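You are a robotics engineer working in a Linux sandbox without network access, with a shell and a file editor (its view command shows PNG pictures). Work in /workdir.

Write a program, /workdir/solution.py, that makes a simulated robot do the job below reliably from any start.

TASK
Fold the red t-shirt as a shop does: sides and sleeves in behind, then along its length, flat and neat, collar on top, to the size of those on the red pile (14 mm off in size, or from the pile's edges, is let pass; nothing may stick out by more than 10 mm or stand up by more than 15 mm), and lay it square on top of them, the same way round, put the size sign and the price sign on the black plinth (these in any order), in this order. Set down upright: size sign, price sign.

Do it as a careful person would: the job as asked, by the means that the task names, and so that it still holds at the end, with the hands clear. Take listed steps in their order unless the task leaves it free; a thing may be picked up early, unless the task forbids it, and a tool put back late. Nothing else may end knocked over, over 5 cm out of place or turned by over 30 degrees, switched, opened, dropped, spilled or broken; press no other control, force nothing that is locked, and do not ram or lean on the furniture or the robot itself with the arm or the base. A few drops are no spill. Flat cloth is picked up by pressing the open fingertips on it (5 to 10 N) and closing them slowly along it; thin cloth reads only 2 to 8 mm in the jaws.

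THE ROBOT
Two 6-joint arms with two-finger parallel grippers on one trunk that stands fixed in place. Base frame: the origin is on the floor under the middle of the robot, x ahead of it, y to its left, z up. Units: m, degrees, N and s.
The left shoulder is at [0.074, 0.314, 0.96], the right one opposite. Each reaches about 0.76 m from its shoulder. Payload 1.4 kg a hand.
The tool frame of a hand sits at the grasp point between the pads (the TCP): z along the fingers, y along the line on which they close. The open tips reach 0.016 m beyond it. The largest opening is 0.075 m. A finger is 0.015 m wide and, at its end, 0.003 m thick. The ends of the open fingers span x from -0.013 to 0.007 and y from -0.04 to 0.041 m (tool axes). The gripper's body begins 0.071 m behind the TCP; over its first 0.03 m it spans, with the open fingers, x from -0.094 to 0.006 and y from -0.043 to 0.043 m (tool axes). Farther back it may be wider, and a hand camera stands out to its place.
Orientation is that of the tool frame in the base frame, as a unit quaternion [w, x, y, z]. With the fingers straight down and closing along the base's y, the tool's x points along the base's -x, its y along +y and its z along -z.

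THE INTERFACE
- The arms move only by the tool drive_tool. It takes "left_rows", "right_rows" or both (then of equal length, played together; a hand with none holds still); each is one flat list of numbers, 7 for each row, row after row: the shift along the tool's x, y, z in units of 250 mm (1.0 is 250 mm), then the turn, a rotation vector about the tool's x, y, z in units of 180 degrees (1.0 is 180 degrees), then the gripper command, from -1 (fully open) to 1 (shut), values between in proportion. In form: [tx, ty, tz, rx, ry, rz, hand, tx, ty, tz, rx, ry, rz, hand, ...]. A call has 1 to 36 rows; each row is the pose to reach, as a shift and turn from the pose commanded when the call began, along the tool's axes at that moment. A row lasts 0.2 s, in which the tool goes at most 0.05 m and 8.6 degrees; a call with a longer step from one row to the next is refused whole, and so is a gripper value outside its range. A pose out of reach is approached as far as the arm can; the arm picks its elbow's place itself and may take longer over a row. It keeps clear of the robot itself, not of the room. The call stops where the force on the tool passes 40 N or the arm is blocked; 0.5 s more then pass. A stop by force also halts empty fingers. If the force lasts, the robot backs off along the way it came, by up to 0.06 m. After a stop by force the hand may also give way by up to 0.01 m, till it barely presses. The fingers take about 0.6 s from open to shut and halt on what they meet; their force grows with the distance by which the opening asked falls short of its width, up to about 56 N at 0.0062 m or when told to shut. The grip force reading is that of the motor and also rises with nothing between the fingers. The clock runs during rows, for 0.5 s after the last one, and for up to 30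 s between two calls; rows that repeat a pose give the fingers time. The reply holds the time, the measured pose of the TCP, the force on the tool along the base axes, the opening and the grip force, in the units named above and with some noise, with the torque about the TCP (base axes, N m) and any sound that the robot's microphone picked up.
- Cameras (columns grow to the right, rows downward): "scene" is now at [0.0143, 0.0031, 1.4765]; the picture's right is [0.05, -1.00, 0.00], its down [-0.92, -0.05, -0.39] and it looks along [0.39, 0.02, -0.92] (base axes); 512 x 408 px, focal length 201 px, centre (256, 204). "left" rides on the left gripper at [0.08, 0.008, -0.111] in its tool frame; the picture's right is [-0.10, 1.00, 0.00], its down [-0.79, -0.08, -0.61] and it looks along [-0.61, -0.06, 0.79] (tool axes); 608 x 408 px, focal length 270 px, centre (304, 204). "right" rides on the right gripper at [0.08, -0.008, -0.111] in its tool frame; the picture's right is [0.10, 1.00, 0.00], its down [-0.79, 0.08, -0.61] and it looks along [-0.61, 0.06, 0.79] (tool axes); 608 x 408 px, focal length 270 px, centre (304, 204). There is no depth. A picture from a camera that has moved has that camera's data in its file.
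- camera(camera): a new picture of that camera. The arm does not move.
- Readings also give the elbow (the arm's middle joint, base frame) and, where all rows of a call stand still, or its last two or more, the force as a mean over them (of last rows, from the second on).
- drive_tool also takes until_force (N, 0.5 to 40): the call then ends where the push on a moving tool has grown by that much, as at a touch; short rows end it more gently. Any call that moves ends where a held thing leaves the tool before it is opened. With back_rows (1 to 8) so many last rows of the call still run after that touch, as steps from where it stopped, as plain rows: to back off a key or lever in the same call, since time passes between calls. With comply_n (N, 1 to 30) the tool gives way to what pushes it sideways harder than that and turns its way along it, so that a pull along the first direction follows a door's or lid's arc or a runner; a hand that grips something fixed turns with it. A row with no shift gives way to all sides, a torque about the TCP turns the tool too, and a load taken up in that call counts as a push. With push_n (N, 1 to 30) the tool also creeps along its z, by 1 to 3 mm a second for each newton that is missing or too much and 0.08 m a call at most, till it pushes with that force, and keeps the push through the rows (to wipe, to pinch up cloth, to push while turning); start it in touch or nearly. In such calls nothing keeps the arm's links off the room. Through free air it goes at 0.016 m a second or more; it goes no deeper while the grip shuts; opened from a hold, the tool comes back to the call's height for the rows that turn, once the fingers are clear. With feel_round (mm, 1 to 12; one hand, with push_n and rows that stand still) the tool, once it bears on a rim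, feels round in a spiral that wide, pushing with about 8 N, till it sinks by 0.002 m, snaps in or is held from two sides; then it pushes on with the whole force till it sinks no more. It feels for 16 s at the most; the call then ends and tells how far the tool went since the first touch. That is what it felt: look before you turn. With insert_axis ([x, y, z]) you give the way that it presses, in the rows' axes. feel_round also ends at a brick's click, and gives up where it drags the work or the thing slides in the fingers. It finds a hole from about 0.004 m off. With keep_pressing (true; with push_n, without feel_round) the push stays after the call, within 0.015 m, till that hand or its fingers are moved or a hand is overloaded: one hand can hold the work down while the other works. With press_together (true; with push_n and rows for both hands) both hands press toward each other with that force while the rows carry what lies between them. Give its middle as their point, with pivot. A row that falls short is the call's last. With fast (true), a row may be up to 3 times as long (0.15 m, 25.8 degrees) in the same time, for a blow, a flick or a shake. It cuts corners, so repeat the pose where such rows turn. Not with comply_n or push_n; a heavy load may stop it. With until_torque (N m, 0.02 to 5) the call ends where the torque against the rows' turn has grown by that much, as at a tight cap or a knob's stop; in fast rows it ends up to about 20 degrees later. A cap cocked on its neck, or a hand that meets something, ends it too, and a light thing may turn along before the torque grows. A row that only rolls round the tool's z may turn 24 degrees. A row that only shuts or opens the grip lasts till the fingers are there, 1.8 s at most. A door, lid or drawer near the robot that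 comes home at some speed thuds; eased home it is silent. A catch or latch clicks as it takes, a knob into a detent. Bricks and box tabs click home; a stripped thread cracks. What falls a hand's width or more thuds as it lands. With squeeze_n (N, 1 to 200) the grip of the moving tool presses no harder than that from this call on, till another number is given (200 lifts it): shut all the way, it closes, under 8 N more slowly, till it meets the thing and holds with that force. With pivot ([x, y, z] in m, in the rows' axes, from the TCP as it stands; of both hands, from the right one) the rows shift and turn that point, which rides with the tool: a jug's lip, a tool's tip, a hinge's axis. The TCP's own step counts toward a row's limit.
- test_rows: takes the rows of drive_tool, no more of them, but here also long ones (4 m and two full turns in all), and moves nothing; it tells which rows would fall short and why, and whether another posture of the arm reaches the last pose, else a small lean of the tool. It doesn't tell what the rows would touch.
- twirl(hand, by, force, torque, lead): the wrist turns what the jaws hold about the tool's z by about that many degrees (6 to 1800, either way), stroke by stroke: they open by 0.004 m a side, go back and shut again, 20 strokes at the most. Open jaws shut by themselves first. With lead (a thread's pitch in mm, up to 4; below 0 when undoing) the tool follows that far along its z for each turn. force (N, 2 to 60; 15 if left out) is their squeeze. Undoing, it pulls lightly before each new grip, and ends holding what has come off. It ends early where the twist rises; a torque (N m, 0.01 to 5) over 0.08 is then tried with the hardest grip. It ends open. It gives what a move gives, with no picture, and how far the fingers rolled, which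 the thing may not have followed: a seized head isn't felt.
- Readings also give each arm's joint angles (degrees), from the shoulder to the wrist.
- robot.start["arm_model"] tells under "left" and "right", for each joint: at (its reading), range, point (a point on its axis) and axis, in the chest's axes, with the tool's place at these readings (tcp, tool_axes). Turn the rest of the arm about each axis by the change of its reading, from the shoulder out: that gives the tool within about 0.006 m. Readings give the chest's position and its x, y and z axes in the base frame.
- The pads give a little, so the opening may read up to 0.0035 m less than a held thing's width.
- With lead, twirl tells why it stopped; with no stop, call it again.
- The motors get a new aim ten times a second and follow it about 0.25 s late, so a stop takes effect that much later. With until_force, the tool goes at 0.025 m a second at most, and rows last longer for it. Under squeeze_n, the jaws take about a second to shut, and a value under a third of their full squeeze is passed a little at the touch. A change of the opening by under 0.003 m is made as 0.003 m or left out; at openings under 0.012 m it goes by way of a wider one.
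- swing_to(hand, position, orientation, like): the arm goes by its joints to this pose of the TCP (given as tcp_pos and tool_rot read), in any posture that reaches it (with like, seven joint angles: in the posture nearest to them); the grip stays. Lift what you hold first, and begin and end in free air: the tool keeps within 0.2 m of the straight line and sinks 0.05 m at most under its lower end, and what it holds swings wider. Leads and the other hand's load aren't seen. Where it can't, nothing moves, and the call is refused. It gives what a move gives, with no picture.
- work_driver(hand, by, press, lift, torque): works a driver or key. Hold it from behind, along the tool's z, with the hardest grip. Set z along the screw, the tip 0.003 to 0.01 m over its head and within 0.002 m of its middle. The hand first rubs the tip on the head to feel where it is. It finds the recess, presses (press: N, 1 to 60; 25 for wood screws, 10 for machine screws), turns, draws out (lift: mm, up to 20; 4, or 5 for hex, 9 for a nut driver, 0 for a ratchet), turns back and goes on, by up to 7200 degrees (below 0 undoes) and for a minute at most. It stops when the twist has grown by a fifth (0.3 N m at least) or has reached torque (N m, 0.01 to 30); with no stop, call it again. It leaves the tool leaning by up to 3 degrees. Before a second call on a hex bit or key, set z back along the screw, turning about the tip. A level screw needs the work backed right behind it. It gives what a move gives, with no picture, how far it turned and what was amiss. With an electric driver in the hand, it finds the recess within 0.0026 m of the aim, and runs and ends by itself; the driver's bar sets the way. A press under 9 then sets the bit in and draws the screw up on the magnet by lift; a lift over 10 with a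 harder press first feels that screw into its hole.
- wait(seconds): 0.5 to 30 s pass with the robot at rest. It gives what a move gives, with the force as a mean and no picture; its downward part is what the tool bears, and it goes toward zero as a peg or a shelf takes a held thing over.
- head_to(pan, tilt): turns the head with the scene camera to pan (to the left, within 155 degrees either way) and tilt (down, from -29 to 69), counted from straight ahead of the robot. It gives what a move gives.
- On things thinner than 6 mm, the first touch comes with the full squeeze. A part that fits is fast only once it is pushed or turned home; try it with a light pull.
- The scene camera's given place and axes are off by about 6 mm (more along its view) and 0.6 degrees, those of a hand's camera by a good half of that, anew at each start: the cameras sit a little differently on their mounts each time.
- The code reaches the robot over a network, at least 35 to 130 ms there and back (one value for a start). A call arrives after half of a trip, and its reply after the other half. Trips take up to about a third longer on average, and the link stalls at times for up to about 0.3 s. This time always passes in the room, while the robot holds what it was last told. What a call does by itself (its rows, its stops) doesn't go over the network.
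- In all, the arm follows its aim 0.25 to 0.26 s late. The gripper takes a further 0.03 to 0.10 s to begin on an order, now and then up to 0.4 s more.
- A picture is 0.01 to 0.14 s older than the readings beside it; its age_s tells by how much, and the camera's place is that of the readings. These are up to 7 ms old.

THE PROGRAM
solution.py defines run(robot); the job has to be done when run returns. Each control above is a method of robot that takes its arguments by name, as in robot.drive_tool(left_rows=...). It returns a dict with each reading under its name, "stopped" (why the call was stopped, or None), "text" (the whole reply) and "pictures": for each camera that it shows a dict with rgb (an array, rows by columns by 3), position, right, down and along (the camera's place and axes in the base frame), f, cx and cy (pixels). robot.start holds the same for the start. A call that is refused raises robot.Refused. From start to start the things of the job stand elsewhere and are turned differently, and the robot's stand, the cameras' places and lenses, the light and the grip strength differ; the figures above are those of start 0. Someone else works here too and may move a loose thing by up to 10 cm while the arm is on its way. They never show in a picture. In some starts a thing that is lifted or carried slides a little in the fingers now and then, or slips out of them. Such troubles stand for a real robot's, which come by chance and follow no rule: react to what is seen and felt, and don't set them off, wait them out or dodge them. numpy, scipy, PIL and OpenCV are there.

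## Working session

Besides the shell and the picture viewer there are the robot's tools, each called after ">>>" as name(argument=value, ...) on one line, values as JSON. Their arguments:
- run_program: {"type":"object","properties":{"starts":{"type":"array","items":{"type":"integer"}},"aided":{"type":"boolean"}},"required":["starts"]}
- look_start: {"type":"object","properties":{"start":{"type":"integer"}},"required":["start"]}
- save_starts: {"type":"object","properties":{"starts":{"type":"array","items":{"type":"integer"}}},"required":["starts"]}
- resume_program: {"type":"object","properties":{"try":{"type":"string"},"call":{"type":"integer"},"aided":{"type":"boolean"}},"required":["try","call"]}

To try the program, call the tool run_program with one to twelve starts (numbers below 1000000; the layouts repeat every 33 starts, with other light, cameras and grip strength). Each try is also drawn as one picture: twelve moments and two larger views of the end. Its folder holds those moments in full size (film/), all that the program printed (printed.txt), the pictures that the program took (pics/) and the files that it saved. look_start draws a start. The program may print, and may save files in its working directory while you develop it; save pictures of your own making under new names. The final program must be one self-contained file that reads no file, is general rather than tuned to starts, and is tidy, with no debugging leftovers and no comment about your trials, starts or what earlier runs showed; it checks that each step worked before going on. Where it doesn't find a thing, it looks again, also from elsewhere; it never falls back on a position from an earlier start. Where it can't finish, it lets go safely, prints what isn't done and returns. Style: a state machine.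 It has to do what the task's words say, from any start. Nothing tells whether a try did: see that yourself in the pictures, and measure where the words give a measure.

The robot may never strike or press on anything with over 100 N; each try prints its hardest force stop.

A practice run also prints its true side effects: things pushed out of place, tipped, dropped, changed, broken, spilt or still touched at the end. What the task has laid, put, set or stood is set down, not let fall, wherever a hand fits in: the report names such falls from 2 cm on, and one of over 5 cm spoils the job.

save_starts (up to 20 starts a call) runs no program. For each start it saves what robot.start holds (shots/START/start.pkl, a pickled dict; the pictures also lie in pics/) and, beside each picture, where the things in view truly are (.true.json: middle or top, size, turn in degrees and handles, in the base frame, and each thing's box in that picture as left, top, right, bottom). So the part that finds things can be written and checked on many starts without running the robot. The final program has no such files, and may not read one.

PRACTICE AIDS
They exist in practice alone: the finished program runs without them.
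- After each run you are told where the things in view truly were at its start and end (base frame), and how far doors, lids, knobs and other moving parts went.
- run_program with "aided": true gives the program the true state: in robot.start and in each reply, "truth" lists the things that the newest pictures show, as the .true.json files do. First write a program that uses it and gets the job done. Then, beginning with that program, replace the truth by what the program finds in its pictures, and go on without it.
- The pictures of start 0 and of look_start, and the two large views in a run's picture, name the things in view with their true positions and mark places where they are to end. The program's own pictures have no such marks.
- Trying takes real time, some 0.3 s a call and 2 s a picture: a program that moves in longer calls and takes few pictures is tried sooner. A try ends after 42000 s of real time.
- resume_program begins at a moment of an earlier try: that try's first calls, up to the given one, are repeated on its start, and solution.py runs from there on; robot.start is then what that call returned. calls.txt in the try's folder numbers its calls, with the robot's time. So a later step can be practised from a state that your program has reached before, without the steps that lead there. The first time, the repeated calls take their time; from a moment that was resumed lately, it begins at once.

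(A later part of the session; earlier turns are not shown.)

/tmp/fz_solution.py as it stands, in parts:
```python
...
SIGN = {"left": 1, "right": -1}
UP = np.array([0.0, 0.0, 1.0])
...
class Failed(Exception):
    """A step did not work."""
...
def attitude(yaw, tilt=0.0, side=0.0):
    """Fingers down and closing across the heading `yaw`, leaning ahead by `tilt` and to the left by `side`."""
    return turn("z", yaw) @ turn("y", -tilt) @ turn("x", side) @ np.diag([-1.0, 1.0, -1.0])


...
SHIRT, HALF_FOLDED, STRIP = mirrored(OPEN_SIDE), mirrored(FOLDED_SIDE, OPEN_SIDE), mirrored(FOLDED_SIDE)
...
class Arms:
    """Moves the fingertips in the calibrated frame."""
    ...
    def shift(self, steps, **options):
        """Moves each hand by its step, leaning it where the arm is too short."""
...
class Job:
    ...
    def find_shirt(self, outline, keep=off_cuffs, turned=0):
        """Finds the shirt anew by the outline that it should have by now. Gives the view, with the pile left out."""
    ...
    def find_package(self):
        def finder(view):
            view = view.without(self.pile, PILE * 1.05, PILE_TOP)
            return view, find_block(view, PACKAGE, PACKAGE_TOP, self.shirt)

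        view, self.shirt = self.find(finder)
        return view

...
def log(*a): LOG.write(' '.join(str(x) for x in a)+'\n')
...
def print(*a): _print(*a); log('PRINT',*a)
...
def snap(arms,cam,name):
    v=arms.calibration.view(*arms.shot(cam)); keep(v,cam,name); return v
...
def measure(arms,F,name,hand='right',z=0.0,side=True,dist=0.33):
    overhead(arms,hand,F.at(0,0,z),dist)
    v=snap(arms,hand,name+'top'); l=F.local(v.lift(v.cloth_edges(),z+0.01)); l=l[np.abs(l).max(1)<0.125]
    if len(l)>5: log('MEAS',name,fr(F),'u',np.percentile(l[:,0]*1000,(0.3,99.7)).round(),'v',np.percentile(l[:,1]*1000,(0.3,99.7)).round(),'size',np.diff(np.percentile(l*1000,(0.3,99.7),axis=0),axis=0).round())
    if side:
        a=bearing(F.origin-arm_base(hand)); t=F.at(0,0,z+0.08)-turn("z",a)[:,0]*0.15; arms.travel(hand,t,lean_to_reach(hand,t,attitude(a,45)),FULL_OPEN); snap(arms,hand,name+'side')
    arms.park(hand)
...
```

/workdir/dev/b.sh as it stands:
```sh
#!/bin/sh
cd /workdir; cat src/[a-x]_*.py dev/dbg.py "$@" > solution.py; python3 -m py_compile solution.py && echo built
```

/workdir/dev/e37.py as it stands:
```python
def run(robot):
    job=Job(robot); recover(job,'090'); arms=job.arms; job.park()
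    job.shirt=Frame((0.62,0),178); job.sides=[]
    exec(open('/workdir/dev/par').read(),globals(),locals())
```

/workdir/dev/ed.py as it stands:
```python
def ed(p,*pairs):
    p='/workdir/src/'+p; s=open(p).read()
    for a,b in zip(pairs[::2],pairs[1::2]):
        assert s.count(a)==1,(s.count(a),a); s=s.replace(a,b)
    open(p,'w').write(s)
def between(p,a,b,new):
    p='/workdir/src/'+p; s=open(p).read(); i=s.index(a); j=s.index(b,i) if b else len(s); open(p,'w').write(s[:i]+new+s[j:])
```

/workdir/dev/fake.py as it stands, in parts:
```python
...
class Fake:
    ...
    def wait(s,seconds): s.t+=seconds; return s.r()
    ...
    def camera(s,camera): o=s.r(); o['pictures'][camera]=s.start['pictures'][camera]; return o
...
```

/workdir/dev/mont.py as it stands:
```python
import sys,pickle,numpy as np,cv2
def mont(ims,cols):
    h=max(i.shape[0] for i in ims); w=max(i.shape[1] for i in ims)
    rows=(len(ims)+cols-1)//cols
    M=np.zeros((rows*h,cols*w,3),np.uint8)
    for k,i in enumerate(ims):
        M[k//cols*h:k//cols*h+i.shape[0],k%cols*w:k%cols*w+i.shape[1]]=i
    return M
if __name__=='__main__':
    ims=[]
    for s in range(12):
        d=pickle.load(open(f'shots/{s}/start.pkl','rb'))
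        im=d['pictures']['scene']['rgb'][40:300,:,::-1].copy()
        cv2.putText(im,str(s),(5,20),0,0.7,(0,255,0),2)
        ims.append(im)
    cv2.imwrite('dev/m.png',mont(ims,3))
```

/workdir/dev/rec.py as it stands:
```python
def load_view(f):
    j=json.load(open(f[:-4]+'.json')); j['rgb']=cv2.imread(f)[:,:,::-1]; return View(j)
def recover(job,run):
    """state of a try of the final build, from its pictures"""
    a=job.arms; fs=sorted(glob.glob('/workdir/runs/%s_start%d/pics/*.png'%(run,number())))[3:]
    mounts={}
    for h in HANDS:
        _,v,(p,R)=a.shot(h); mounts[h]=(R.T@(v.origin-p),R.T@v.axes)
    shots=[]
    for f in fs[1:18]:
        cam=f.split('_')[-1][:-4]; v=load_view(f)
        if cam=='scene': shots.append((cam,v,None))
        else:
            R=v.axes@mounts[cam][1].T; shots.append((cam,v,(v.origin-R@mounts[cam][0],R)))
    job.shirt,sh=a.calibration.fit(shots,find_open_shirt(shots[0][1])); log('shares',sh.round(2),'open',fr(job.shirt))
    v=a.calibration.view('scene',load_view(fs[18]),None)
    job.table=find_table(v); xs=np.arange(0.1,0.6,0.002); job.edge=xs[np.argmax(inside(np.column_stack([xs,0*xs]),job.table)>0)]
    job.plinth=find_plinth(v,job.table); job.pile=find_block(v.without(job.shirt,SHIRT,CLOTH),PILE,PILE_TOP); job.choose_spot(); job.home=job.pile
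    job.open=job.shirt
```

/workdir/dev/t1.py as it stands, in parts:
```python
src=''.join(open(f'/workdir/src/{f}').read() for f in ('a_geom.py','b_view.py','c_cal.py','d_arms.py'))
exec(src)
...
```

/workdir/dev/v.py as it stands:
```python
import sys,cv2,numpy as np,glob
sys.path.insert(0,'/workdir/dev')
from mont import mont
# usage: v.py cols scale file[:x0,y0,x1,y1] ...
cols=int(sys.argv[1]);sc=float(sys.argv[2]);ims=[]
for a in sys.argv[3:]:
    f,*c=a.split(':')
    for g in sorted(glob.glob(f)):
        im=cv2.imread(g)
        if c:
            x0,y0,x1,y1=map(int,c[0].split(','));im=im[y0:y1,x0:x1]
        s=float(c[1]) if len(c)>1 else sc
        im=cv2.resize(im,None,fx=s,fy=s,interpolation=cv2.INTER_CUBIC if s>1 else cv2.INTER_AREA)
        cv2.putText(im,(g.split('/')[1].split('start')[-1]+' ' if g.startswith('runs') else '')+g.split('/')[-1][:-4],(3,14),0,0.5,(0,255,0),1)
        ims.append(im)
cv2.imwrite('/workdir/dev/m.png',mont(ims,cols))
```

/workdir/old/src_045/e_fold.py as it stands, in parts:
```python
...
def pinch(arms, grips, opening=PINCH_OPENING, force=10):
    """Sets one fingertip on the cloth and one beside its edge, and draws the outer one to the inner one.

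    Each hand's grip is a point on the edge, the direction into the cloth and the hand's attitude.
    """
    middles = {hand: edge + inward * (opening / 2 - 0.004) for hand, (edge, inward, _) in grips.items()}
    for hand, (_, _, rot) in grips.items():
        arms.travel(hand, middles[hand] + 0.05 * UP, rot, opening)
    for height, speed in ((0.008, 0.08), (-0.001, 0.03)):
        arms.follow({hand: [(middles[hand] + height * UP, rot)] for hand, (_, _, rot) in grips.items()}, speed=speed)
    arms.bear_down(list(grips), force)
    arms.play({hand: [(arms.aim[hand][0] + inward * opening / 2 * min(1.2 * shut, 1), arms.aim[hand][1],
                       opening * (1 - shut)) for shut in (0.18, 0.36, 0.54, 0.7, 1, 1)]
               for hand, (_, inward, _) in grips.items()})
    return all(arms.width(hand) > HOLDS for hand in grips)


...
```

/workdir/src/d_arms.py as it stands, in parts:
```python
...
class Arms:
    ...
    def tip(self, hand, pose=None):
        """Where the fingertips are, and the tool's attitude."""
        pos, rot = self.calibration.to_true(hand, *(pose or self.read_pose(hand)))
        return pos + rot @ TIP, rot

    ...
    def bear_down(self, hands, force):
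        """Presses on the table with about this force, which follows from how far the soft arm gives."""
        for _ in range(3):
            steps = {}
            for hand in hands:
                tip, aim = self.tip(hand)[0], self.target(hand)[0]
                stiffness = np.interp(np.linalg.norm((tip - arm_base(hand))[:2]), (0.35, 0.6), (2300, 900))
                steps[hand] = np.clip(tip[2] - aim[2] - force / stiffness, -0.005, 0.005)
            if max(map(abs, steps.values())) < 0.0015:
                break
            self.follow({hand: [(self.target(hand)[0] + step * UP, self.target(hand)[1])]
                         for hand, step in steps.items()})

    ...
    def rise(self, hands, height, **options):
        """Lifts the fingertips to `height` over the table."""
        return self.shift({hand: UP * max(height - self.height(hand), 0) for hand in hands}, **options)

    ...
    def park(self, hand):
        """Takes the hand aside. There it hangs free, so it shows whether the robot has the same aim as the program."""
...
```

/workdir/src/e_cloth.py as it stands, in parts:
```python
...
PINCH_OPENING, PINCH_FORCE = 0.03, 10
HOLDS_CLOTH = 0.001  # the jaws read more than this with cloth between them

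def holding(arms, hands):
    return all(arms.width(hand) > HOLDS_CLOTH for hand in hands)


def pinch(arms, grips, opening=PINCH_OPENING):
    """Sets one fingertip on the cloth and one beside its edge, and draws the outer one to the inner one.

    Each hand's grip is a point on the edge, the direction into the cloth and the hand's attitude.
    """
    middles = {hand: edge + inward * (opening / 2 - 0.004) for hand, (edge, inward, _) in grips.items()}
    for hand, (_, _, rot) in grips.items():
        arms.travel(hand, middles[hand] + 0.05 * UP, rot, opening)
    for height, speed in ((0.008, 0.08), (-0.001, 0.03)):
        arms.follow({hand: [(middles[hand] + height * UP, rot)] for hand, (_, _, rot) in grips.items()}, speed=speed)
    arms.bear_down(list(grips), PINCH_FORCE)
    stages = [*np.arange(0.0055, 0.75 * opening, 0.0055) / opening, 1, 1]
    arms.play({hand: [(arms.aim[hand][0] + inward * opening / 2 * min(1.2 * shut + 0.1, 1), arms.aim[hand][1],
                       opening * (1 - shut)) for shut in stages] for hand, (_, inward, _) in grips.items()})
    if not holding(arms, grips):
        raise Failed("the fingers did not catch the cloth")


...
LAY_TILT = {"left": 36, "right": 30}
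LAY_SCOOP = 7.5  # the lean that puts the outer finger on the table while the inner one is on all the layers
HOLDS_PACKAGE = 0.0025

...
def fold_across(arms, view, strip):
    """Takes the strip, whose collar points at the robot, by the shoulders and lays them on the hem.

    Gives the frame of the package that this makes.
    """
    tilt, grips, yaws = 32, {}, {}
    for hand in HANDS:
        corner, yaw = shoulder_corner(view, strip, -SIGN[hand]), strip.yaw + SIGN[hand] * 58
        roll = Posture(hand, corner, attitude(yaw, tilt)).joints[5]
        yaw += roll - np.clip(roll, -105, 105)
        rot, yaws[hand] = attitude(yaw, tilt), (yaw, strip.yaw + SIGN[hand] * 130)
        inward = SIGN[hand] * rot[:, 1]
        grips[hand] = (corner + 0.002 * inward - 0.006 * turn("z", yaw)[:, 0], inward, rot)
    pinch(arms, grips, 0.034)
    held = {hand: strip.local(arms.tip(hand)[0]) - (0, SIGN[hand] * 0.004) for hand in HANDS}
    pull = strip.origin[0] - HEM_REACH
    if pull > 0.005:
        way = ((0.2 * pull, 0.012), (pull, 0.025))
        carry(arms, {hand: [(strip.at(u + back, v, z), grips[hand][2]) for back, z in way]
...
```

>>> resume_program(try="090_start20106", call=147, aided=true)

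```text
start 20106: the program ran to its end; ended at 293 s after 16 calls; force stops 0; side effects: kids tee is still touched; picture: runs/091_start20106/film.png
truly, at the start (base frame, m): red t-shirt middle [0.483, -0.062, 0.742], its own corners (two of the hem, then the upper outer ends) [[0.304, -0.202, 0.742], [0.297, 0.067, 0.745], [0.564, 0.149, 0.743], [0.576, -0.269, 0.743]], the middle of its top edge [0.643, -0.057, 0.742], 100% lying open; size sign middle [0.389, 0.121, 0.761], turned -124.0 degrees; black plinth top [0.365, -0.44, 0.755], turned -90.0 degrees; price sign middle [0.585, 0.33, 0.761], turned -101.0 degrees; folded red t-shirt middle [0.56, -0.39, 0.77], turned -73.0 degrees; folded red t-shirt middle [0.557, -0.383, 0.75], turned -76.0 degrees
truly, at the end (base frame, m): red t-shirt middle [0.456, -0.002, 0.747], its own corners (two of the hem, then the upper outer ends) [[0.624, -0.005, 0.749], [0.629, -0.051, 0.755], [0.378, 0.053, 0.748], [0.363, -0.043, 0.752]], the middle of its top edge [0.301, 0.009, 0.744], 52% lying open; size sign middle [0.368, 0.358, 0.761], turned 180.0 degrees; black plinth top [0.365, -0.44, 0.755], turned -90.0 degrees; folded red t-shirt middle [0.557, -0.383, 0.75], turned -76.0 degrees; folded red t-shirt middle [0.56, -0.39, 0.77], turned -73.0 degrees
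```

```bash
cd /workdir; cut -c1-150 runs/091_start20106/log.txt; python3 dev/v.py 4 1 $(for f in runs/091_start20106/v*_{down,shut}_*.png; do echo $f:190,60,420,290:2; done)
```

```text
shares [1.05 0.99 0.88 0.9  1.01 0.99 0.99 0.97 1.   0.97 1.   0.97 1.1  1.06 1.02 1.12 1.  ] open (0.2993 -0.0652 2.3)
  #4 t=271.9 l n=1 tip=[181.8 563.1 231.7] d=[-1. -0.  1.] z=[ 0.01 -0.01 -1.  ] F=[-0.6, -3.6, -2.7] w=39.9 gf=0.1 wall=508   
  #5 t=272.7 r n=1 tip=[ 187.3 -578.4  233.8] d=[ 0.  0. -0.] z=[ 0.   -0.08 -1.  ] F=[3.8, -5.2, 2.7] w=39.7 gf=0.0 wall=508   
  pic v01__s
  found (0.6401 -0.0146 175.5)
  PROF                L   73   75   75   74   75   75   74 | R   64   77   76   75   73   74   75 | W  137  152  151  149  148  150  149
corner [ 0.2971 -0.0549  0.74  ]
corner [0.3109 0.0809 0.74  ]
  #7 t=280.7 l n=35 tip=[325.9  74.8  52.9] d=[-1. -2.  3.] z=[-0.31 -0.43 -0.85] F=[0.1, -0.4, 1.6] w=33.8 gf=0.0 wall=513   
  #8 t=288.2 r n=33 tip=[311.4 -54.5  49.6] d=[-2. -1. -0.] z=[-0.24  0.47 -0.85] F=[0.1, 0.0, 1.8] w=33.6 gf=0.1 wall=517   
  #9 t=289.3 l n=3 tip=[325.6  74.7  10.7] d=[-1. -2.  3.] z=[-0.31 -0.43 -0.85] F=[-1.6, 1.8, 2.6] w=33.8 gf=0.1 wall=520   
  #9 t=289.3 r n=3 tip=[311.  -53.3   7.9] d=[-2. -0. -0.] z=[-0.24  0.47 -0.85] F=[-3.2, -0.9, 1.2] w=33.6 gf=0.0 wall=520   
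  #10 t=290.3 l n=2 tip=[325.4  74.9   3.7] d=[-1. -2.  5.] z=[-0.31 -0.43 -0.85] F=[-1.4, 1.3, 5.0] w=33.8 gf=0.0 wall=525   
  #10 t=290.3 r n=2 tip=[311.1 -51.2   5.1] d=[-2.  2.  6.] z=[-0.25  0.49 -0.84] F=[-2.5, -4.3, 17.0] w=33.4 gf=0.0 wall=525   
  #11 t=291.1 l n=1 tip=[325.4  74.9   3.7] d=[-1. -2.  4.] z=[-0.31 -0.43 -0.85] F=[0.2, 0.6, 5.1] w=33.8 gf=0.1 wall=530   
  #11 t=291.1 r n=1 tip=[311.  -51.    5.4] d=[-2.  2.  5.] z=[-0.25  0.48 -0.84] F=[-0.5, -4.7, 13.9] w=33.4 gf=0.1 wall=530   
  pic v02_down_l
  pic v03_down_r
  #14 t=293.0 l n=6 tip=[334.3  65.4   3.9] d=[-6. -1.  4.] z=[-0.34 -0.43 -0.84] F=[-2.8, 1.4, 4.7] w=2.9 gf=13.2 wall=543   
  #14 t=293.0 r n=6 tip=[321.9 -42.5   5.1] d=[-6.  3.  5.] z=[-0.27  0.48 -0.83] F=[0.5, -2.3, 11.9] w=3.6 gf=57.7 wall=543   
  pic v04_shut_l
  pic v05_shut_r
W [0.0029, 0.0036]
```

View /workdir/dev/m.png

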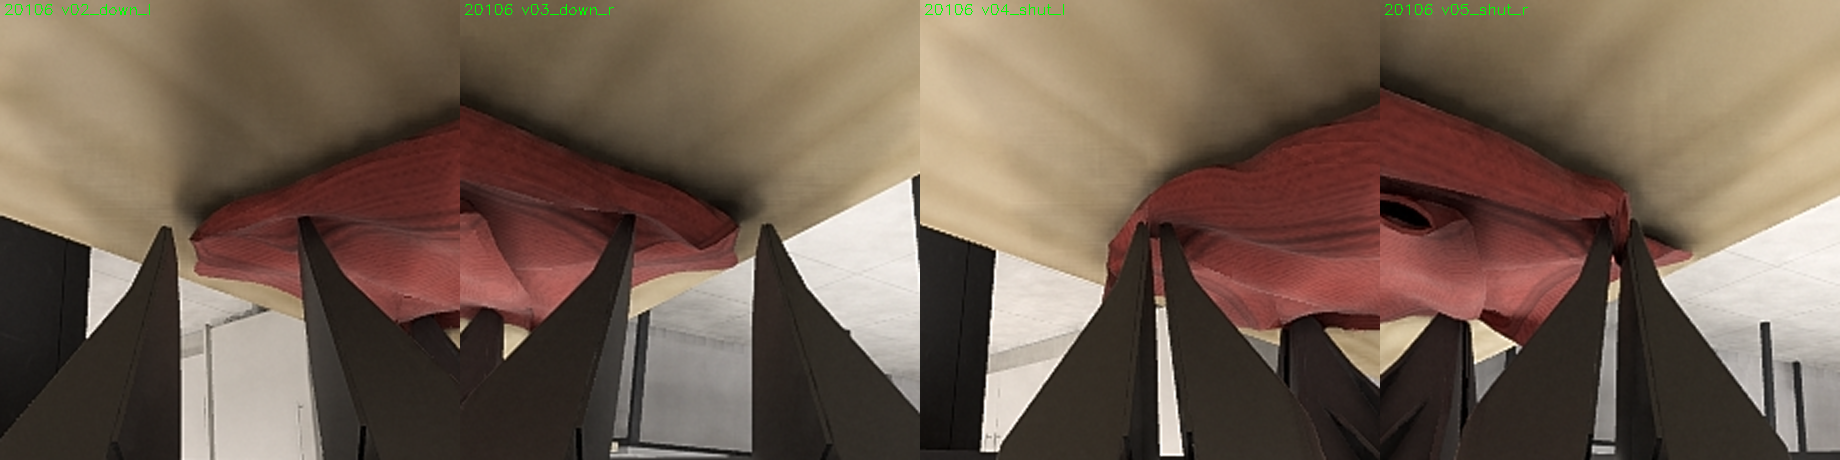

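```bash
cd /workdir && cat > dev/k4.py <<'EOF'
import re,glob,sys,numpy as np,collections
np.set_printoptions(precision=1,suppress=True,linewidth=170)
pat=re.compile(r'  #(\d+) t=\S+ ([lr]) n=(\d+) tip=\[([^]]*)\] d=\[([^]]*)\] z=\[([^]]*)\] F=\[([^]]*)\] w=(\S+) gf=(\S+)')
R=collections.defaultdict(list)
for d in sorted(sum((glob.glob('runs/%s_start*'%a) for a in sys.argv[1:]),[])):
    st=None; H={'l':[],'r':[]}
    try: L=open(d+'/log.txt').read().split('\n')
    except: continue
    for l in L:
        if l.startswith('STATE'): st=l.split()[1]; H={'l':[],'r':[]}; done=set()
        m=pat.match(l)
        if not m or st not in('fold_hem_corner','fold_side','fold_length','stack'): continue
        h=m[2]; f=lambda s:np.array(s.replace(',',' ').split(),float)
        e=dict(n=int(m[3]),tip=f(m[4]),d=f(m[5]),F=f(m[7]),w=float(m[8]),gf=float(m[9])); H[h].append(e)
        if h not in done and e['w']<15 and len(H[h])>3 and H[h][-2]['w']>20:
            done.add(h); k=max(i for i,x in enumerate(H[h][:-1]) if x['tip'][2]>35); a,b,c=H[h][k],H[h][k+1],H[h][-2]
            R[st,h].append((int(d.split('start')[-1]),a['d'][2],a['F'][2],b['d'][2],b['F'][2],c['d'][2],c['F'][2],c['tip'][2],e['tip'][2],e['F'][2],e['w']))
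for k,v in R.items():
    v=np.array(v); print(k,len(v),' cols: d50 F50 d8 F8 dEnd FEnd zEnd zShut FShut w'); 
    for p in (0,10,50,90,100): print('   ',p,np.percentile(v[:,1:],p,axis=0))
import pickle; pickle.dump(dict(R),open('/tmp/k4.pkl','wb'))
EOF
python3 dev/k4.py 06[5-9] 070 089
```

```text
('fold_hem_corner', 'l') 24  cols: d50 F50 d8 F8 dEnd FEnd zEnd zShut FShut w
    0 [-1.  -0.5  0.   0.7  3.   4.2 -1.2 -0.6  6.6  2. ]
    10 [-0.7 -0.3  0.   0.7  3.   7.7  0.1  0.1  8.3  2.1]
    50 [ 1.   1.2  1.   1.9  4.  10.1  0.9  1.  10.8  2.2]
    90 [ 2.   2.2  2.   2.6  4.  12.7  1.6  1.7 14.1  2.5]
    100 [ 2.   2.9  4.   3.   4.  14.2  2.5  3.2 15.9  3.2]
('fold_side', 'l') 24  cols: d50 F50 d8 F8 dEnd FEnd zEnd zShut FShut w
    0 [-2.   0.   0.  -0.1  4.   5.7 -3.3 -2.9  5.6  2. ]
    10 [ 0.3  0.2  1.   0.5  5.   6.  -2.8 -2.3  6.2  2.2]
    50 [ 1.   0.8  1.   1.6  5.   7.6 -1.2 -1.   7.3  2.6]
    90 [ 2.   2.4  2.   2.7  6.7  9.4 -0.2  0.3  9.3  3.1]
    100 [ 4.   3.5  3.   3.   7.   9.7  3.   3.1 10.2  5.5]
('fold_hem_corner', 'r') 24  cols: d50 F50 d8 F8 dEnd FEnd zEnd zShut FShut w
    0 [-1.  -1.3 -2.  -0.4  3.   6.1  0.1  0.1  5.2  1.8]
    10 [ 0.  -0.4  0.   0.8  3.   7.   0.3  0.4  7.2  2. ]
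    50 [ 1.   1.4  1.   2.   4.   9.9  2.   2.  10.   2.2]
    90 [ 2.   2.2  2.   2.7  4.  11.8  2.6  2.8 12.2  3.1]
    100 [ 3.   2.7  3.   3.5  4.  14.1  3.1  3.2 14.7  3.5]
('fold_side', 'r') 24  cols: d50 F50 d8 F8 dEnd FEnd zEnd zShut FShut w
    0 [-1.  -0.4 -1.  -2.4  4.   5.7 -2.8 -2.2  5.8  2.2]
    10 [ 0.  -0.2  0.   0.3  4.   5.9 -1.6 -1.3  6.6  2.3]
    50 [ 1.   0.9  1.   1.4  5.   7.8 -0.3 -0.2  7.6  2.9]
    90 [2.  1.5 2.  2.  6.  9.2 0.7 0.7 8.5 3.4]
    100 [ 3.   2.1  3.   3.3  6.  10.8  1.   1.2  8.9  5.2]
('fold_length', 'l') 25  cols: d50 F50 d8 F8 dEnd FEnd zEnd zShut FShut w
    0 [-1.  -1.6 -1.   0.3  4.   7.5  2.   2.5  6.9  1.5]
    10 [ 0.  -1.1  0.   1.2  4.   9.6  3.1  3.2  8.3  2.1]
    50 [ 1.   1.1  1.   2.3  5.  12.   3.8  4.1  9.5  3.2]
    90 [ 1.   2.2  2.   2.8  5.  14.8  5.1  5.3 12.1  3.7]
    100 [ 2.   2.8  2.   3.   6.  16.9  6.3  6.1 14.1  4.1]
('fold_length', 'r') 25  cols: d50 F50 d8 F8 dEnd FEnd zEnd zShut FShut w
    0 [-1.  -0.2 -1.   0.   4.   8.7  3.   3.   7.7  2.8]
    10 [-0.6 -0.1  0.   1.2  4.   9.5  3.3  3.5  8.5  3.1]
    50 [ 0.   0.8  1.   2.3  5.  13.8  4.6  4.7 10.9  3.7]
    90 [ 1.   2.1  1.   3.2  6.  16.2  5.9  5.9 13.7  4.1]
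    100 [ 2.   2.6  2.   4.4  6.  17.7  6.6  6.8 15.2  4.3]
('stack', 'l') 24  cols: d50 F50 d8 F8 dEnd FEnd zEnd zShut FShut w
    0 [-1.  -2.2 -1.   0.6  4.   5.3  2.   3.4  5.4  5. ]
    10 [-1.   0.1  0.   1.3  5.   6.7  2.3  4.1  6.4  5.7]
    50 [1.  1.  1.  1.7 5.  9.1 4.  5.5 7.3 7.4]
    90 [ 2.   1.8  2.   2.5  6.  10.6  4.8  6.6  7.9  8.6]
    100 [ 3.   2.4  2.   3.4  6.  10.8  7.2  7.8  9.5  8.8]
('stack', 'r') 24  cols: d50 F50 d8 F8 dEnd FEnd zEnd zShut FShut w
    0 [-2.  -0.9  0.   0.8  6.   7.   2.   3.4  6.4  4.7]
    10 [-1.  -0.2  0.   1.2  6.   8.1  3.1  4.7  7.   5.7]
    50 [0.5 0.6 1.  1.9 7.  9.8 4.5 6.  8.3 7.2]
    90 [ 1.   1.   2.   2.7  7.  10.8  5.4  6.9 10.   8.3]
    100 [ 2.   1.1  3.   2.8  7.  11.9  6.   7.8 10.4  8.8]
```

```bash
cd /workdir && python3 - <<'EOF'
exec(open('/workdir/dev/ed.py').read())
ed('d_arms.py','''        """Presses on the table with about this force, which follows from how far the soft arm gives."""''','''        """Presses on the table till both the force reading and the give of the soft arm come up to this force."""''',
'''                steps[hand] = np.clip(tip[2] - aim[2] - force / stiffness, -0.005, 0.005)
            if max(map(abs, steps.values())) < 0.0015:''','''                borne = min(stiffness * (tip[2] - aim[2]), self.reading[hand + "_force"][2])
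                steps[hand] = np.clip((borne - force) / stiffness, -0.005, 0.005)
            if max(map(abs, steps.values())) < 0.001:''')
ed('e_cloth.py','''def pinch(arms, grips, opening=PINCH_OPENING):''','''def pinch(arms, grips, opening=PINCH_OPENING, force=PINCH_FORCE):''',
'''    Each hand's grip is a point on the edge, the direction into the cloth and the hand's attitude.
''','''    Each hand's grip is a point on the edge, the direction into the cloth and the hand's attitude. If only one of two
    hands misses, the other keeps its hold while that one tries again, pressing harder.
''',
'''    arms.bear_down(list(grips), PINCH_FORCE)''','''    arms.bear_down(list(grips), force)''',
'''    if not holding(arms, grips):
        raise Failed("the fingers did not catch the cloth")
''','''    missed = {hand: grip for hand, grip in grips.items() if not holding(arms, [hand])}
    if len(missed) == len(grips):
        raise Failed("the fingers did not catch the cloth")
    if missed:
        arms.rise(list(missed), 0.05, opening=opening)
        pinch(arms, missed, opening, 1.4 * force)
''')
EOF
cat > dev/par <<'EOF'
view=job.find_shirt(STRIP,off_lower_sides)
job.shirt=fold_across(arms,view,job.shirt); job.park(); job.find_package(); measure(arms,job.shirt,'pk',hand='left',side=False)
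EOF
dev/b.sh dev/rec.py dev/e37.py
```

```text
built
```

>>> resume_program(try="090_start20106", call=147, aided=true)

```text
start 20106: the program ran to its end; ended at 325 s after 24 calls; force stops 0; side effects: none; picture: runs/092_start20106/film.png
truly, at the start (base frame, m): red t-shirt middle [0.483, -0.062, 0.742], its own corners (two of the hem, then the upper outer ends) [[0.304, -0.202, 0.742], [0.297, 0.067, 0.745], [0.564, 0.149, 0.743], [0.576, -0.269, 0.743]], the middle of its top edge [0.643, -0.057, 0.742], 100% lying open; size sign middle [0.389, 0.121, 0.761], turned -124.0 degrees; black plinth top [0.365, -0.44, 0.755], turned -90.0 degrees; price sign middle [0.585, 0.33, 0.761], turned -101.0 degrees; folded red t-shirt middle [0.56, -0.39, 0.77], turned -73.0 degrees; folded red t-shirt middle [0.557, -0.383, 0.75], turned -76.0 degrees
truly, at the end (base frame, m): red t-shirt middle [0.532, -0.015, 0.753], its own corners (two of the hem, then the upper outer ends) [[0.591, -0.006, 0.749], [0.599, -0.06, 0.749], [0.562, 0.027, 0.761], [0.526, -0.021, 0.751]], the middle of its top edge [0.623, -0.02, 0.742], 27% lying open; size sign middle [0.368, 0.358, 0.761], turned 180.0 degrees; black plinth top [0.365, -0.44, 0.755], turned -90.0 degrees; price sign middle [0.585, 0.33, 0.761], turned -101.0 degrees
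```

```bash
cd /workdir && cat > dev/par <<'EOF'
view=job.find_shirt(STRIP,off_lower_sides)
def bd(self,hands,force,_b=Arms.bear_down):
    _b(self,hands,force)
    if len(hands)==2: self.shift({'left':0.009*UP})
Arms.bear_down=bd
job.shirt=fold_across(arms,view,job.shirt); job.park(); job.find_package(); measure(arms,job.shirt,'pk',hand='left',side=False)
EOF
```

```text
(no output)
```

>>> resume_program(try="090_start20106", call=147, aided=true)

```text
start 20106: the program ran to its end; ended at 326 s after 25 calls; force stops 0; side effects: none; picture: runs/093_start20106/film.png
truly, at the start (base frame, m): red t-shirt middle [0.483, -0.062, 0.742], its own corners (two of the hem, then the upper outer ends) [[0.304, -0.202, 0.742], [0.297, 0.067, 0.745], [0.564, 0.149, 0.743], [0.576, -0.269, 0.743]], the middle of its top edge [0.643, -0.057, 0.742], 100% lying open; size sign middle [0.389, 0.121, 0.761], turned -124.0 degrees; black plinth top [0.365, -0.44, 0.755], turned -90.0 degrees; price sign middle [0.585, 0.33, 0.761], turned -101.0 degrees; folded red t-shirt middle [0.56, -0.39, 0.77], turned -73.0 degrees; folded red t-shirt middle [0.557, -0.383, 0.75], turned -76.0 degrees
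truly, at the end (base frame, m): red t-shirt middle [0.529, -0.022, 0.752], its own corners (two of the hem, then the upper outer ends) [[0.597, -0.029, 0.749], [0.596, -0.084, 0.752], [0.552, 0.025, 0.756], [0.546, -0.051, 0.745]], the middle of its top edge [0.613, -0.026, 0.755], 30% lying open; size sign middle [0.368, 0.358, 0.761], turned 180.0 degrees; black plinth top [0.365, -0.44, 0.755], turned -90.0 degrees; price sign middle [0.585, 0.33, 0.761], turned -101.0 degrees
```

```bash
cd /workdir && for r in 092 093; do echo == $r; grep -E "#(9|1[0-9]) |package" runs/${r}_start20106/log.txt | sed -E 's/ z=\[[^]]*\]//; s/wall=.*//' | cut -c1-130 | head -24; done; python3 dev/v.py 2 1 runs/092_start20106/v*pktop*.png runs/093_start20106/v*pktop*.png
```

```text
== 092
  #9 t=289.2 l n=3 tip=[326.2  75.7  10.4] d=[-0. -1.  2.] F=[-3.2, 0.7, 2.9] w=33.8 gf=0.0 
  #9 t=289.2 r n=3 tip=[311.1 -53.4   8.4] d=[-2. -0.  0.] F=[-0.8, -0.3, 2.2] w=33.6 gf=0.1 
  #10 t=290.2 l n=2 tip=[325.7  75.    3.6] d=[-1. -2.  5.] F=[-3.3, 0.7, 5.4] w=33.8 gf=0.1 
  #10 t=290.2 r n=2 tip=[310.8 -50.9   4.9] d=[-2.  2.  6.] F=[-3.4, -3.8, 18.1] w=33.4 gf=0.1 
  #11 t=290.9 l n=1 tip=[325.   74.2   3. ] d=[-1. -3.  6.] F=[-2.5, 3.1, 10.1] w=33.8 gf=0.1 
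  #11 t=290.9 r n=1 tip=[310.9 -51.1   5.3] d=[-2.  2.  5.] F=[2.0, -2.0, 13.0] w=33.6 gf=0.1 
  #12 t=292.7 l n=6 tip=[332.9  65.7   3. ] d=[-7. -1.  6.] F=[-3.0, 2.5, 8.4] w=2.7 gf=14.0 
  #12 t=292.7 r n=6 tip=[322.7 -42.3   5.2] d=[-5.  3.  5.] F=[-3.3, -1.9, 10.6] w=3.4 gf=58.1 
  #13 t=294.3 l n=5 tip=[292.1  70.3  26.8] d=[-1. -2.  2.] F=[4.6, -1.9, -1.5] w=2.7 gf=13.8 
  #13 t=294.3 r n=5 tip=[279.5 -44.3  24.1] d=[-3. -1. -1.] F=[1.1, 1.1, 0.0] w=3.4 gf=57.9 
  #14 t=299.6 l n=23 tip=[600.1  45.7  32.3] d=[-1. -3.  2.] F=[10.1, -4.7, -2.0] w=2.5 gf=12.1 
  #14 t=299.6 r n=23 tip=[590.9 -66.4  30.1] d=[-3.  1.  0.] F=[-5.9, -1.7, 1.9] w=3.2 gf=57.9 
  #15 t=300.8 l n=1 tip=[600.1  47.1  27.2] d=[-1. -1.  3.] F=[-6.1, 2.1, 1.3] w=30.4 gf=0.0 
  #15 t=300.8 r n=1 tip=[591.7 -68.   27.5] d=[-2. -0.  1.] F=[-0.7, -0.7, 1.2] w=30.2 gf=0.0 
  #16 t=301.8 l n=2 tip=[617.5  44.7  27.4] d=[-1. -2.  3.] F=[-6.8, 2.0, -0.1] w=30.4 gf=0.0 
  #16 t=301.8 r n=2 tip=[609.2 -68.7  25.4] d=[-2.  0. -1.] F=[-12.4, -4.1, 0.7] w=30.2 gf=0.1 
  #17 t=302.7 l n=2 tip=[633.9  44.2  26.6] d=[-2. -1.  3.] F=[-6.6, 2.9, 0.1] w=30.4 gf=0.0 
  #17 t=302.7 r n=2 tip=[626.5 -70.3  26.8] d=[-2.  0. -1.] F=[-12.8, -4.3, 1.2] w=30.2 gf=0.1 
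  #18 t=303.9 l n=3 tip=[635.   45.4  95.9] d=[-1. -0.  1.] F=[9.6, -3.6, -0.6] w=30.4 gf=0.2 
  #18 t=303.9 r n=3 tip=[627.  -70.8  93.6] d=[-2. -0. -5.] F=[-9.5, -3.3, -1.6] w=30.2 gf=0.1 
  #19 t=309.5 l n=25 tip=[182.5 564.1 230. ] d=[-0.  1. -1.] F=[3.4, 5.5, 1.9] w=30.4 gf=0.1 
  package (0.5400 -0.0142 -3.0) want (0.5313 -0.0061 -4.5) size [176. 161.]
== 093
  #9 t=289.3 l n=3 tip=[326.1  75.9  10.7] d=[-0. -1.  3.] F=[0.2, 0.7, 1.8] w=33.8 gf=0.0 
  #9 t=289.3 r n=3 tip=[312.3 -55.1   8.6] d=[-2.  0.  1.] F=[-2.1, -0.5, 2.3] w=33.6 gf=0.0 
  #10 t=290.2 l n=2 tip=[325.6  75.4   3.7] d=[-1. -2.  5.] F=[-2.3, 1.3, 4.8] w=33.8 gf=0.0 
  #10 t=290.2 r n=2 tip=[311.9 -53.3   4.8] d=[-2.  2.  6.] F=[-3.3, -4.7, 17.1] w=33.4 gf=0.1 
  #11 t=291.0 l n=1 tip=[325.3  74.5   2.8] d=[-1. -2.  6.] F=[-2.0, 2.8, 9.3] w=33.8 gf=0.0 
  #11 t=291.0 r n=1 tip=[311.8 -53.1   5.2] d=[-2.  2.  5.] F=[-0.3, -3.4, 13.6] w=33.4 gf=0.1 
  #12 t=291.8 l n=1 tip=[325.   75.1   7.9] d=[-1. -2.  2.] F=[0.8, -0.4, -1.8] w=33.8 gf=0.1 
  #13 t=293.6 l n=6 tip=[338.9  64.9   8.6] d=[-1. -2.  3.] F=[-1.9, 1.3, 2.1] w=2.1 gf=11.2 
  #13 t=293.6 r n=6 tip=[324.6 -43.8   5.4] d=[-4.  3.  5.] F=[3.0, -0.7, 11.9] w=2.9 gf=58.7 
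  #14 t=295.1 l n=5 tip=[297.8  69.4  26.4] d=[-1. -3.  1.] F=[4.1, -0.9, -2.3] w=2.1 gf=11.7 
  #14 t=295.1 r n=5 tip=[283.  -43.2  24.9] d=[-1.  1. -0.] F=[4.1, 2.2, -2.7] w=2.9 gf=57.9 
  #15 t=300.3 l n=23 tip=[593.8  46.8  33. ] d=[-1. -2.  3.] F=[-12.9, 4.2, 1.6] w=2.1 gf=10.7 
  #15 t=300.3 r n=23 tip=[588.  -68.8  29.2] d=[-4.  0. -1.] F=[0.3, 0.3, 1.2] w=2.9 gf=58.2 
  #16 t=301.6 l n=1 tip=[594.3  47.4  27.7] d=[-1. -1.  4.] F=[0.5, -0.4, 0.3] w=30.0 gf=0.0 
  #16 t=301.6 r n=1 tip=[589.5 -69.3  26.5] d=[-2. -0. -1.] F=[-4.6, -1.0, 1.1] w=29.8 gf=0.1 
  #17 t=302.6 l n=2 tip=[611.5  45.6  26.5] d=[-1. -1.  3.] F=[-13.5, 2.9, 1.6] w=30.0 gf=0.0 
  #17 t=302.6 r n=2 tip=[607.4 -69.8  27. ] d=[-2.  1. -1.] F=[-11.7, -3.1, 1.0] w=29.8 gf=0.0 
  #18 t=303.7 l n=2 tip=[628.6  43.4  26. ] d=[-2. -2.  2.] F=[-0.3, 0.3, 0.7] w=30.0 gf=0.0 
  #18 t=303.7 r n=2 tip=[624.1 -72.   28.1] d=[-2. -0. -0.] F=[-13.6, -3.9, -0.1] w=29.8 gf=0.1 
  #19 t=304.9 l n=3 tip=[629.4  43.8  93. ] d=[-1. -2. -2.] F=[-5.3, 2.2, -2.8] w=30.0 gf=0.1 
  #19 t=304.9 r n=3 tip=[624.4 -71.9  92.6] d=[-2. -0. -5.] F=[-7.6, -2.3, -1.5] w=29.8 gf=0.0 
  package (0.5371 -0.0187 -1.6) want (0.5313 -0.0061 -4.5) size [174. 179.]
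```

View /workdir/dev/m.png

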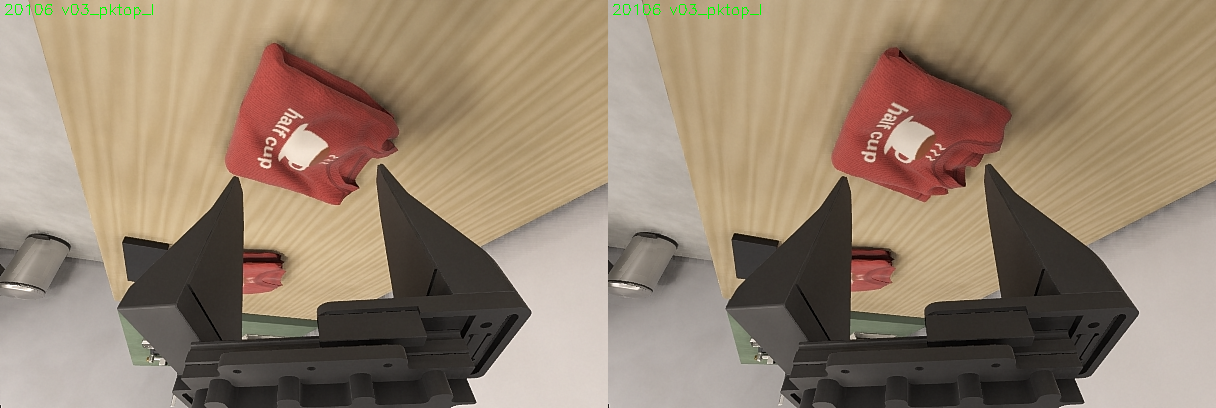

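```bash
cd /workdir && sed -n 146,178p runs/090_start20106/calls.txt | awk '{printf "%s:%s:%s ", $1,$2,substr($4,1,3)}'; echo; for d in runs/089_start* runs/070_start*; do awk '/STATE fold_length/{f=1} /STATE flatten/{f=0} f' $d/log.txt | grep -E "n=(6|10|11) " | grep -E "w=[0-9]\.[0-9] " | head -4 | sed -E 's/.* ([lr]) n=.* w=([0-9.]+) gf=([0-9.]+).*/\1 \2 \3 |/' | tr '\n' ' '; echo ${d: -4}; done
```

```text
146:268.8:dri 147:268.9:cam 148:269.1:cam 149:277.0:dri 150:284.4:dri 151:285.6:dri 152:286.6:dri 153:287.3:dri 154:289.1:dri 155:289.8:dri 156:292.0:dri 157:293.4:dri 158:294.8:dri 159:296.1:dri 160:303.4:dri 161:310.5:dri 162:310.6:cam 163:318.5:dri 164:325.9:dri 165:327.1:dri 166:328.1:dri 167:328.8:dri 168:330.6:dri 169:331.4:dri 170:333.1:dri 171:334.5:dri 172:336.7:dri 173:338.1:dri 174:345.2:dri 175:352.4:dri 176:352.5:cam 177:360.2:dri 178:367.6:dri 
l 3.4 12.3 | r 3.8 19.3 | l 7.6 19.8 | r 7.3 18.3 | 3003
l 3.7 15.7 | r 3.7 13.0 | l 8.1 16.3 | r 7.8 12.6 | 3011
l 3.2 16.0 | r 4.1 14.9 | l 8.5 15.0 | r 7.1 18.4 | 3042
l 2.0 59.7 | r 3.6 16.1 | l 8.8 27.5 | r 8.8 8.1 | 3052
l 1.8 53.1 | r 3.0 52.8 | l 7.4 15.3 | r 6.9 13.4 | 3059
l 2.9 22.1 | r 3.8 14.3 | l 7.4 16.1 | r 7.0 18.0 | 3063
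l 2.3 52.1 | r 4.1 14.7 | l 7.9 12.9 | r 8.3 15.7 | 3080
l 3.1 12.9 | r 4.0 19.5 | l 8.4 17.7 | r 7.7 16.3 | 3107
l 3.8 14.4 | r 3.7 11.3 | l 8.3 17.2 | r 7.7 17.4 | 3127
l 3.2 12.2 | r 3.2 22.0 | l 7.4 18.6 | r 7.0 15.3 | 3133
l 3.4 11.9 | r 3.8 13.0 | l 6.8 57.3 | r 5.6 57.2 | 3139
l 3.1 11.5 | r 3.9 14.8 | l 8.2 53.8 | r 5.5 53.9 | 3155
l 3.2 14.8 | r 3.6 21.3 | l 5.8 43.0 | r 7.2 10.6 | 2310
l 1.5 4.4 | r 3.7 13.5 | l 3.2 15.0 | r 3.5 19.2 | 2314
l 3.1 11.0 | r 4.0 9.7 | l 7.1 34.7 | r 4.7 53.9 | 2318
l 2.2 12.8 | r 2.8 49.5 | r 9.9 0.0 | l 6.5 43.0 | 2323
l 4.1 5.9 | r 4.3 10.3 | l 5.0 55.6 | r 7.4 56.3 | 2324
l 3.4 11.7 | r 3.6 23.7 | l 7.2 43.0 | r 8.3 8.0 | 2330
l 2.5 26.7 | r 3.4 22.6 | l 8.6 8.5 | r 5.9 43.8 | 2331
l 3.6 13.2 | r 3.1 54.9 | l 5.6 38.1 | r 8.8 7.6 | 2332
l 2.7 20.8 | r 4.1 17.0 | l 5.8 41.0 | r 7.5 36.9 | 2334
l 3.2 19.2 | r 3.9 17.4 | l 5.7 43.3 | r 8.3 9.7 | 2335
l 2.7 28.4 | r 3.7 22.7 | l 8.8 10.7 | r 7.1 9.5 | 2338
l 3.2 15.9 | r 3.8 11.1 | l 7.0 40.1 | r 6.0 40.7 | 2341
```

```bash
cd /workdir && cat > solution.py <<'EOF'
def run(robot):
    print(robot.start['text'][:900])
    for c in ('left','right'): robot.camera(camera=c)
    r=robot.wait(seconds=1.0); print(r['left_gripper_width'],r['left_finger_force'])
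EOF
```

```text
(no output)
```

>>> resume_program(try="090_start20106", call=154, aided=true)

```text
start 20106: the program ran to its end; ended at 291 s after 3 calls; force stops 0; side effects: kids tee is still touched; picture: runs/094_start20106/film.png
truly, at the start (base frame, m): red t-shirt middle [0.483, -0.062, 0.742], its own corners (two of the hem, then the upper outer ends) [[0.304, -0.202, 0.742], [0.297, 0.067, 0.745], [0.564, 0.149, 0.743], [0.576, -0.269, 0.743]], the middle of its top edge [0.643, -0.057, 0.742], 100% lying open; size sign middle [0.389, 0.121, 0.761], turned -124.0 degrees; black plinth top [0.365, -0.44, 0.755], turned -90.0 degrees; price sign middle [0.585, 0.33, 0.761], turned -101.0 degrees; folded red t-shirt middle [0.56, -0.39, 0.77], turned -73.0 degrees; folded red t-shirt middle [0.557, -0.383, 0.75], turned -76.0 degrees
truly, at the end (base frame, m): red t-shirt middle [0.456, -0.002, 0.747], its own corners (two of the hem, then the upper outer ends) [[0.624, -0.005, 0.749], [0.628, -0.051, 0.755], [0.377, 0.053, 0.747], [0.364, -0.043, 0.753]], the middle of its top edge [0.3, 0.008, 0.745], 52% lying open; size sign middle [0.368, 0.358, 0.761], turned 180.0 degrees; black plinth top [0.365, -0.44, 0.755], turned -90.0 degrees; folded red t-shirt middle [0.557, -0.383, 0.75], turned -76.0 degrees; folded red t-shirt middle [0.56, -0.39, 0.77], turned -73.0 degrees
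t: 289.1
left_tcp_pos: [0.337, 0.0675, 0.7613]
left_tool_rot: [0.122, 0.849, 0.45, -0.25]
left_force: [-1.6, 3.1, 10.2]
left_moment: [0.04, 0.09, 0.0]
left_gripper_width: 0.0
left_finger_force: 2.3
left_joint angles: [31.8, 37.5, 0.0, 108.7, 36.5, 57.7, -93.1]
left_elbow: [0.213, 0.205, 1.1699]
right_tcp_pos: [0.3279, -0.0535, 0.7603]
right_tool_rot: [-0.137, 0.807, -0.509, -0.268]
right_force: [-2.4, -2.5, 11.8]
right_moment: [-0.02, -0.17, 0.04]
right_gripper_width: 0.0036
right_finger_force: 21.1
right_joint angles: [33.1, 36.7, 0.0, 111.4, 30.2, 54.9, -81.8]
right_elbow: [0.2091, -0.203, 1.1721]
left joints allow a turn about the tool's z of: [20.0, -220.0]
right joints allow a turn about the tool's z of: [210.0, -30.0]
chest position: [-0.0002, 0.0, 0.9598]
chest axes: [[1.0, 0.0, 0.0003], [0.0, 1.0, 0.0], [-0.0003, 0.0, 1.0]]
head pan, tilt: [-5.1, 58.1]
0.0 2.1
```

```bash
cd /workdir && python3 dev/final.py; ls runs/094_start20106/pics | grep png; python3 dev/v.py 2 1 $(ls runs/094_start20106/pics/*left.png | tail -1):150,40,460,290:2.5 runs/091_start20106/v04_shut_l.png:150,40,460,290:2.5
```

```text
1689 lines
190_left.png
191_right.png
```

View /workdir/dev/m.png

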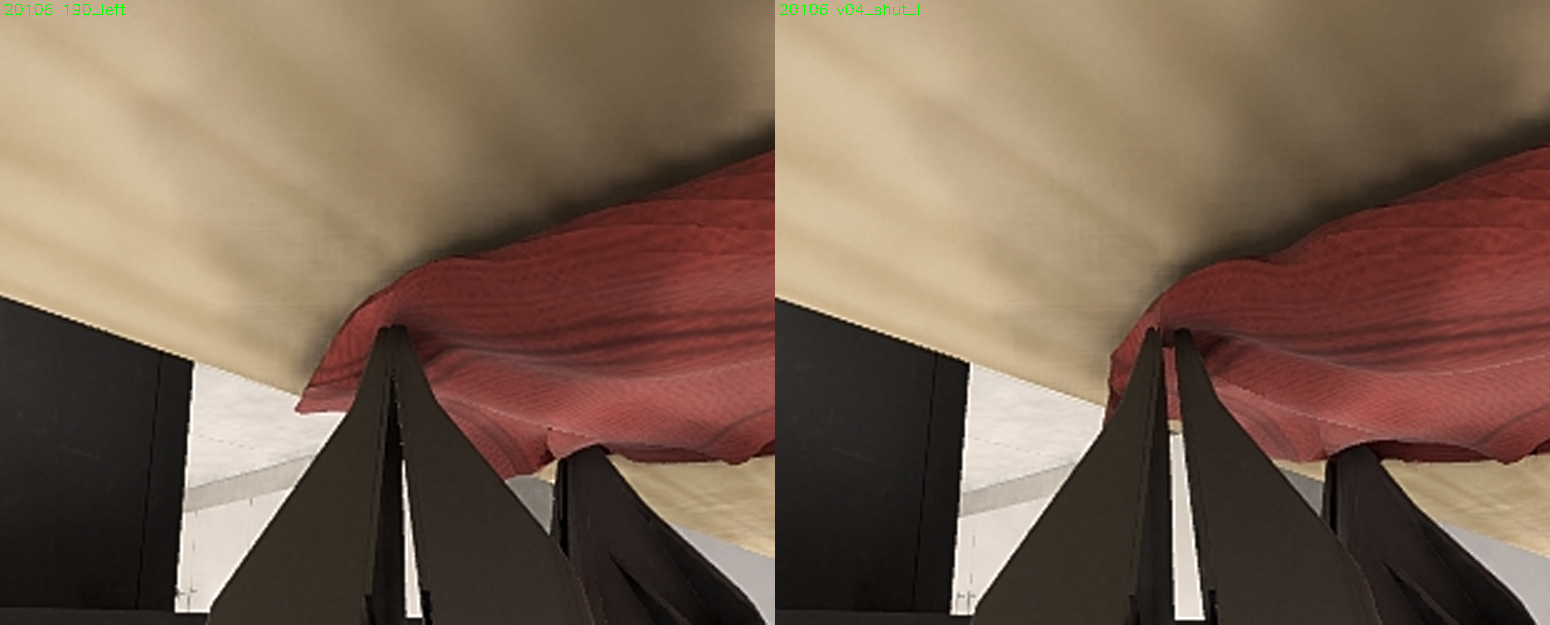

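```bash
cd /workdir && python3 - <<'EOF'
exec(open('/workdir/dev/ed.py').read())
ed('e_cloth.py','''rot, yaws[hand] = attitude(yaw, tilt), (yaw,''','''rot, yaws[hand] = attitude(yaw, tilt, SIGN[hand] * SCOOP), (yaw,''',
'''LAY_SCOOP = 7.5  # the lean that puts the outer finger on the table while the inner one is on all the layers
''','''''',
'''HOLDS_CLOTH = 0.001 ''','''SCOOP = 7.5  # the lean that puts the outer finger on the table while the inner one is on several layers
HOLDS_CLOTH = 0.001 ''')
s=open('src/e_cloth.py').read().replace('LAY_SCOOP','SCOOP'); open('src/e_cloth.py','w').write(s)
EOF
cat > dev/par <<'EOF'
view=job.find_shirt(STRIP,off_lower_sides)
def pin(arms,grips,*a,_p=pinch):
    _p(arms,grips,*a)
    for h in grips: snap(arms,h,'shut')
globals()['pinch']=pin
job.shirt=fold_across(arms,view,job.shirt); job.park(); job.find_package(); measure(arms,job.shirt,'pk',hand='left',side=False)
EOF
dev/b.sh dev/rec.py dev/e37.py
```

```text
built
```

>>> resume_program(try="090_start20106", call=147, aided=true)

```text
start 20106: the program ran to its end; ended at 326 s after 26 calls; force stops 0; side effects: none; picture: runs/095_start20106/film.png
truly, at the start (base frame, m): red t-shirt middle [0.483, -0.062, 0.742], its own corners (two of the hem, then the upper outer ends) [[0.304, -0.202, 0.742], [0.297, 0.067, 0.745], [0.564, 0.149, 0.743], [0.576, -0.269, 0.743]], the middle of its top edge [0.643, -0.057, 0.742], 100% lying open; size sign middle [0.389, 0.121, 0.761], turned -124.0 degrees; black plinth top [0.365, -0.44, 0.755], turned -90.0 degrees; price sign middle [0.585, 0.33, 0.761], turned -101.0 degrees; folded red t-shirt middle [0.56, -0.39, 0.77], turned -73.0 degrees; folded red t-shirt middle [0.557, -0.383, 0.75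], turned -76.0 degrees
truly, at the end (base frame, m): red t-shirt middle [0.531, -0.015, 0.754], its own corners (two of the hem, then the upper outer ends) [[0.594, -0.012, 0.749], [0.598, -0.067, 0.75], [0.559, 0.03, 0.76], [0.516, -0.014, 0.751]], the middle of its top edge [0.62, -0.02, 0.742], 28% lying open; size sign middle [0.368, 0.358, 0.761], turned 180.0 degrees; black plinth top [0.365, -0.44, 0.755], turned -90.0 degrees; price sign middle [0.585, 0.33, 0.761], turned -101.0 degrees
```

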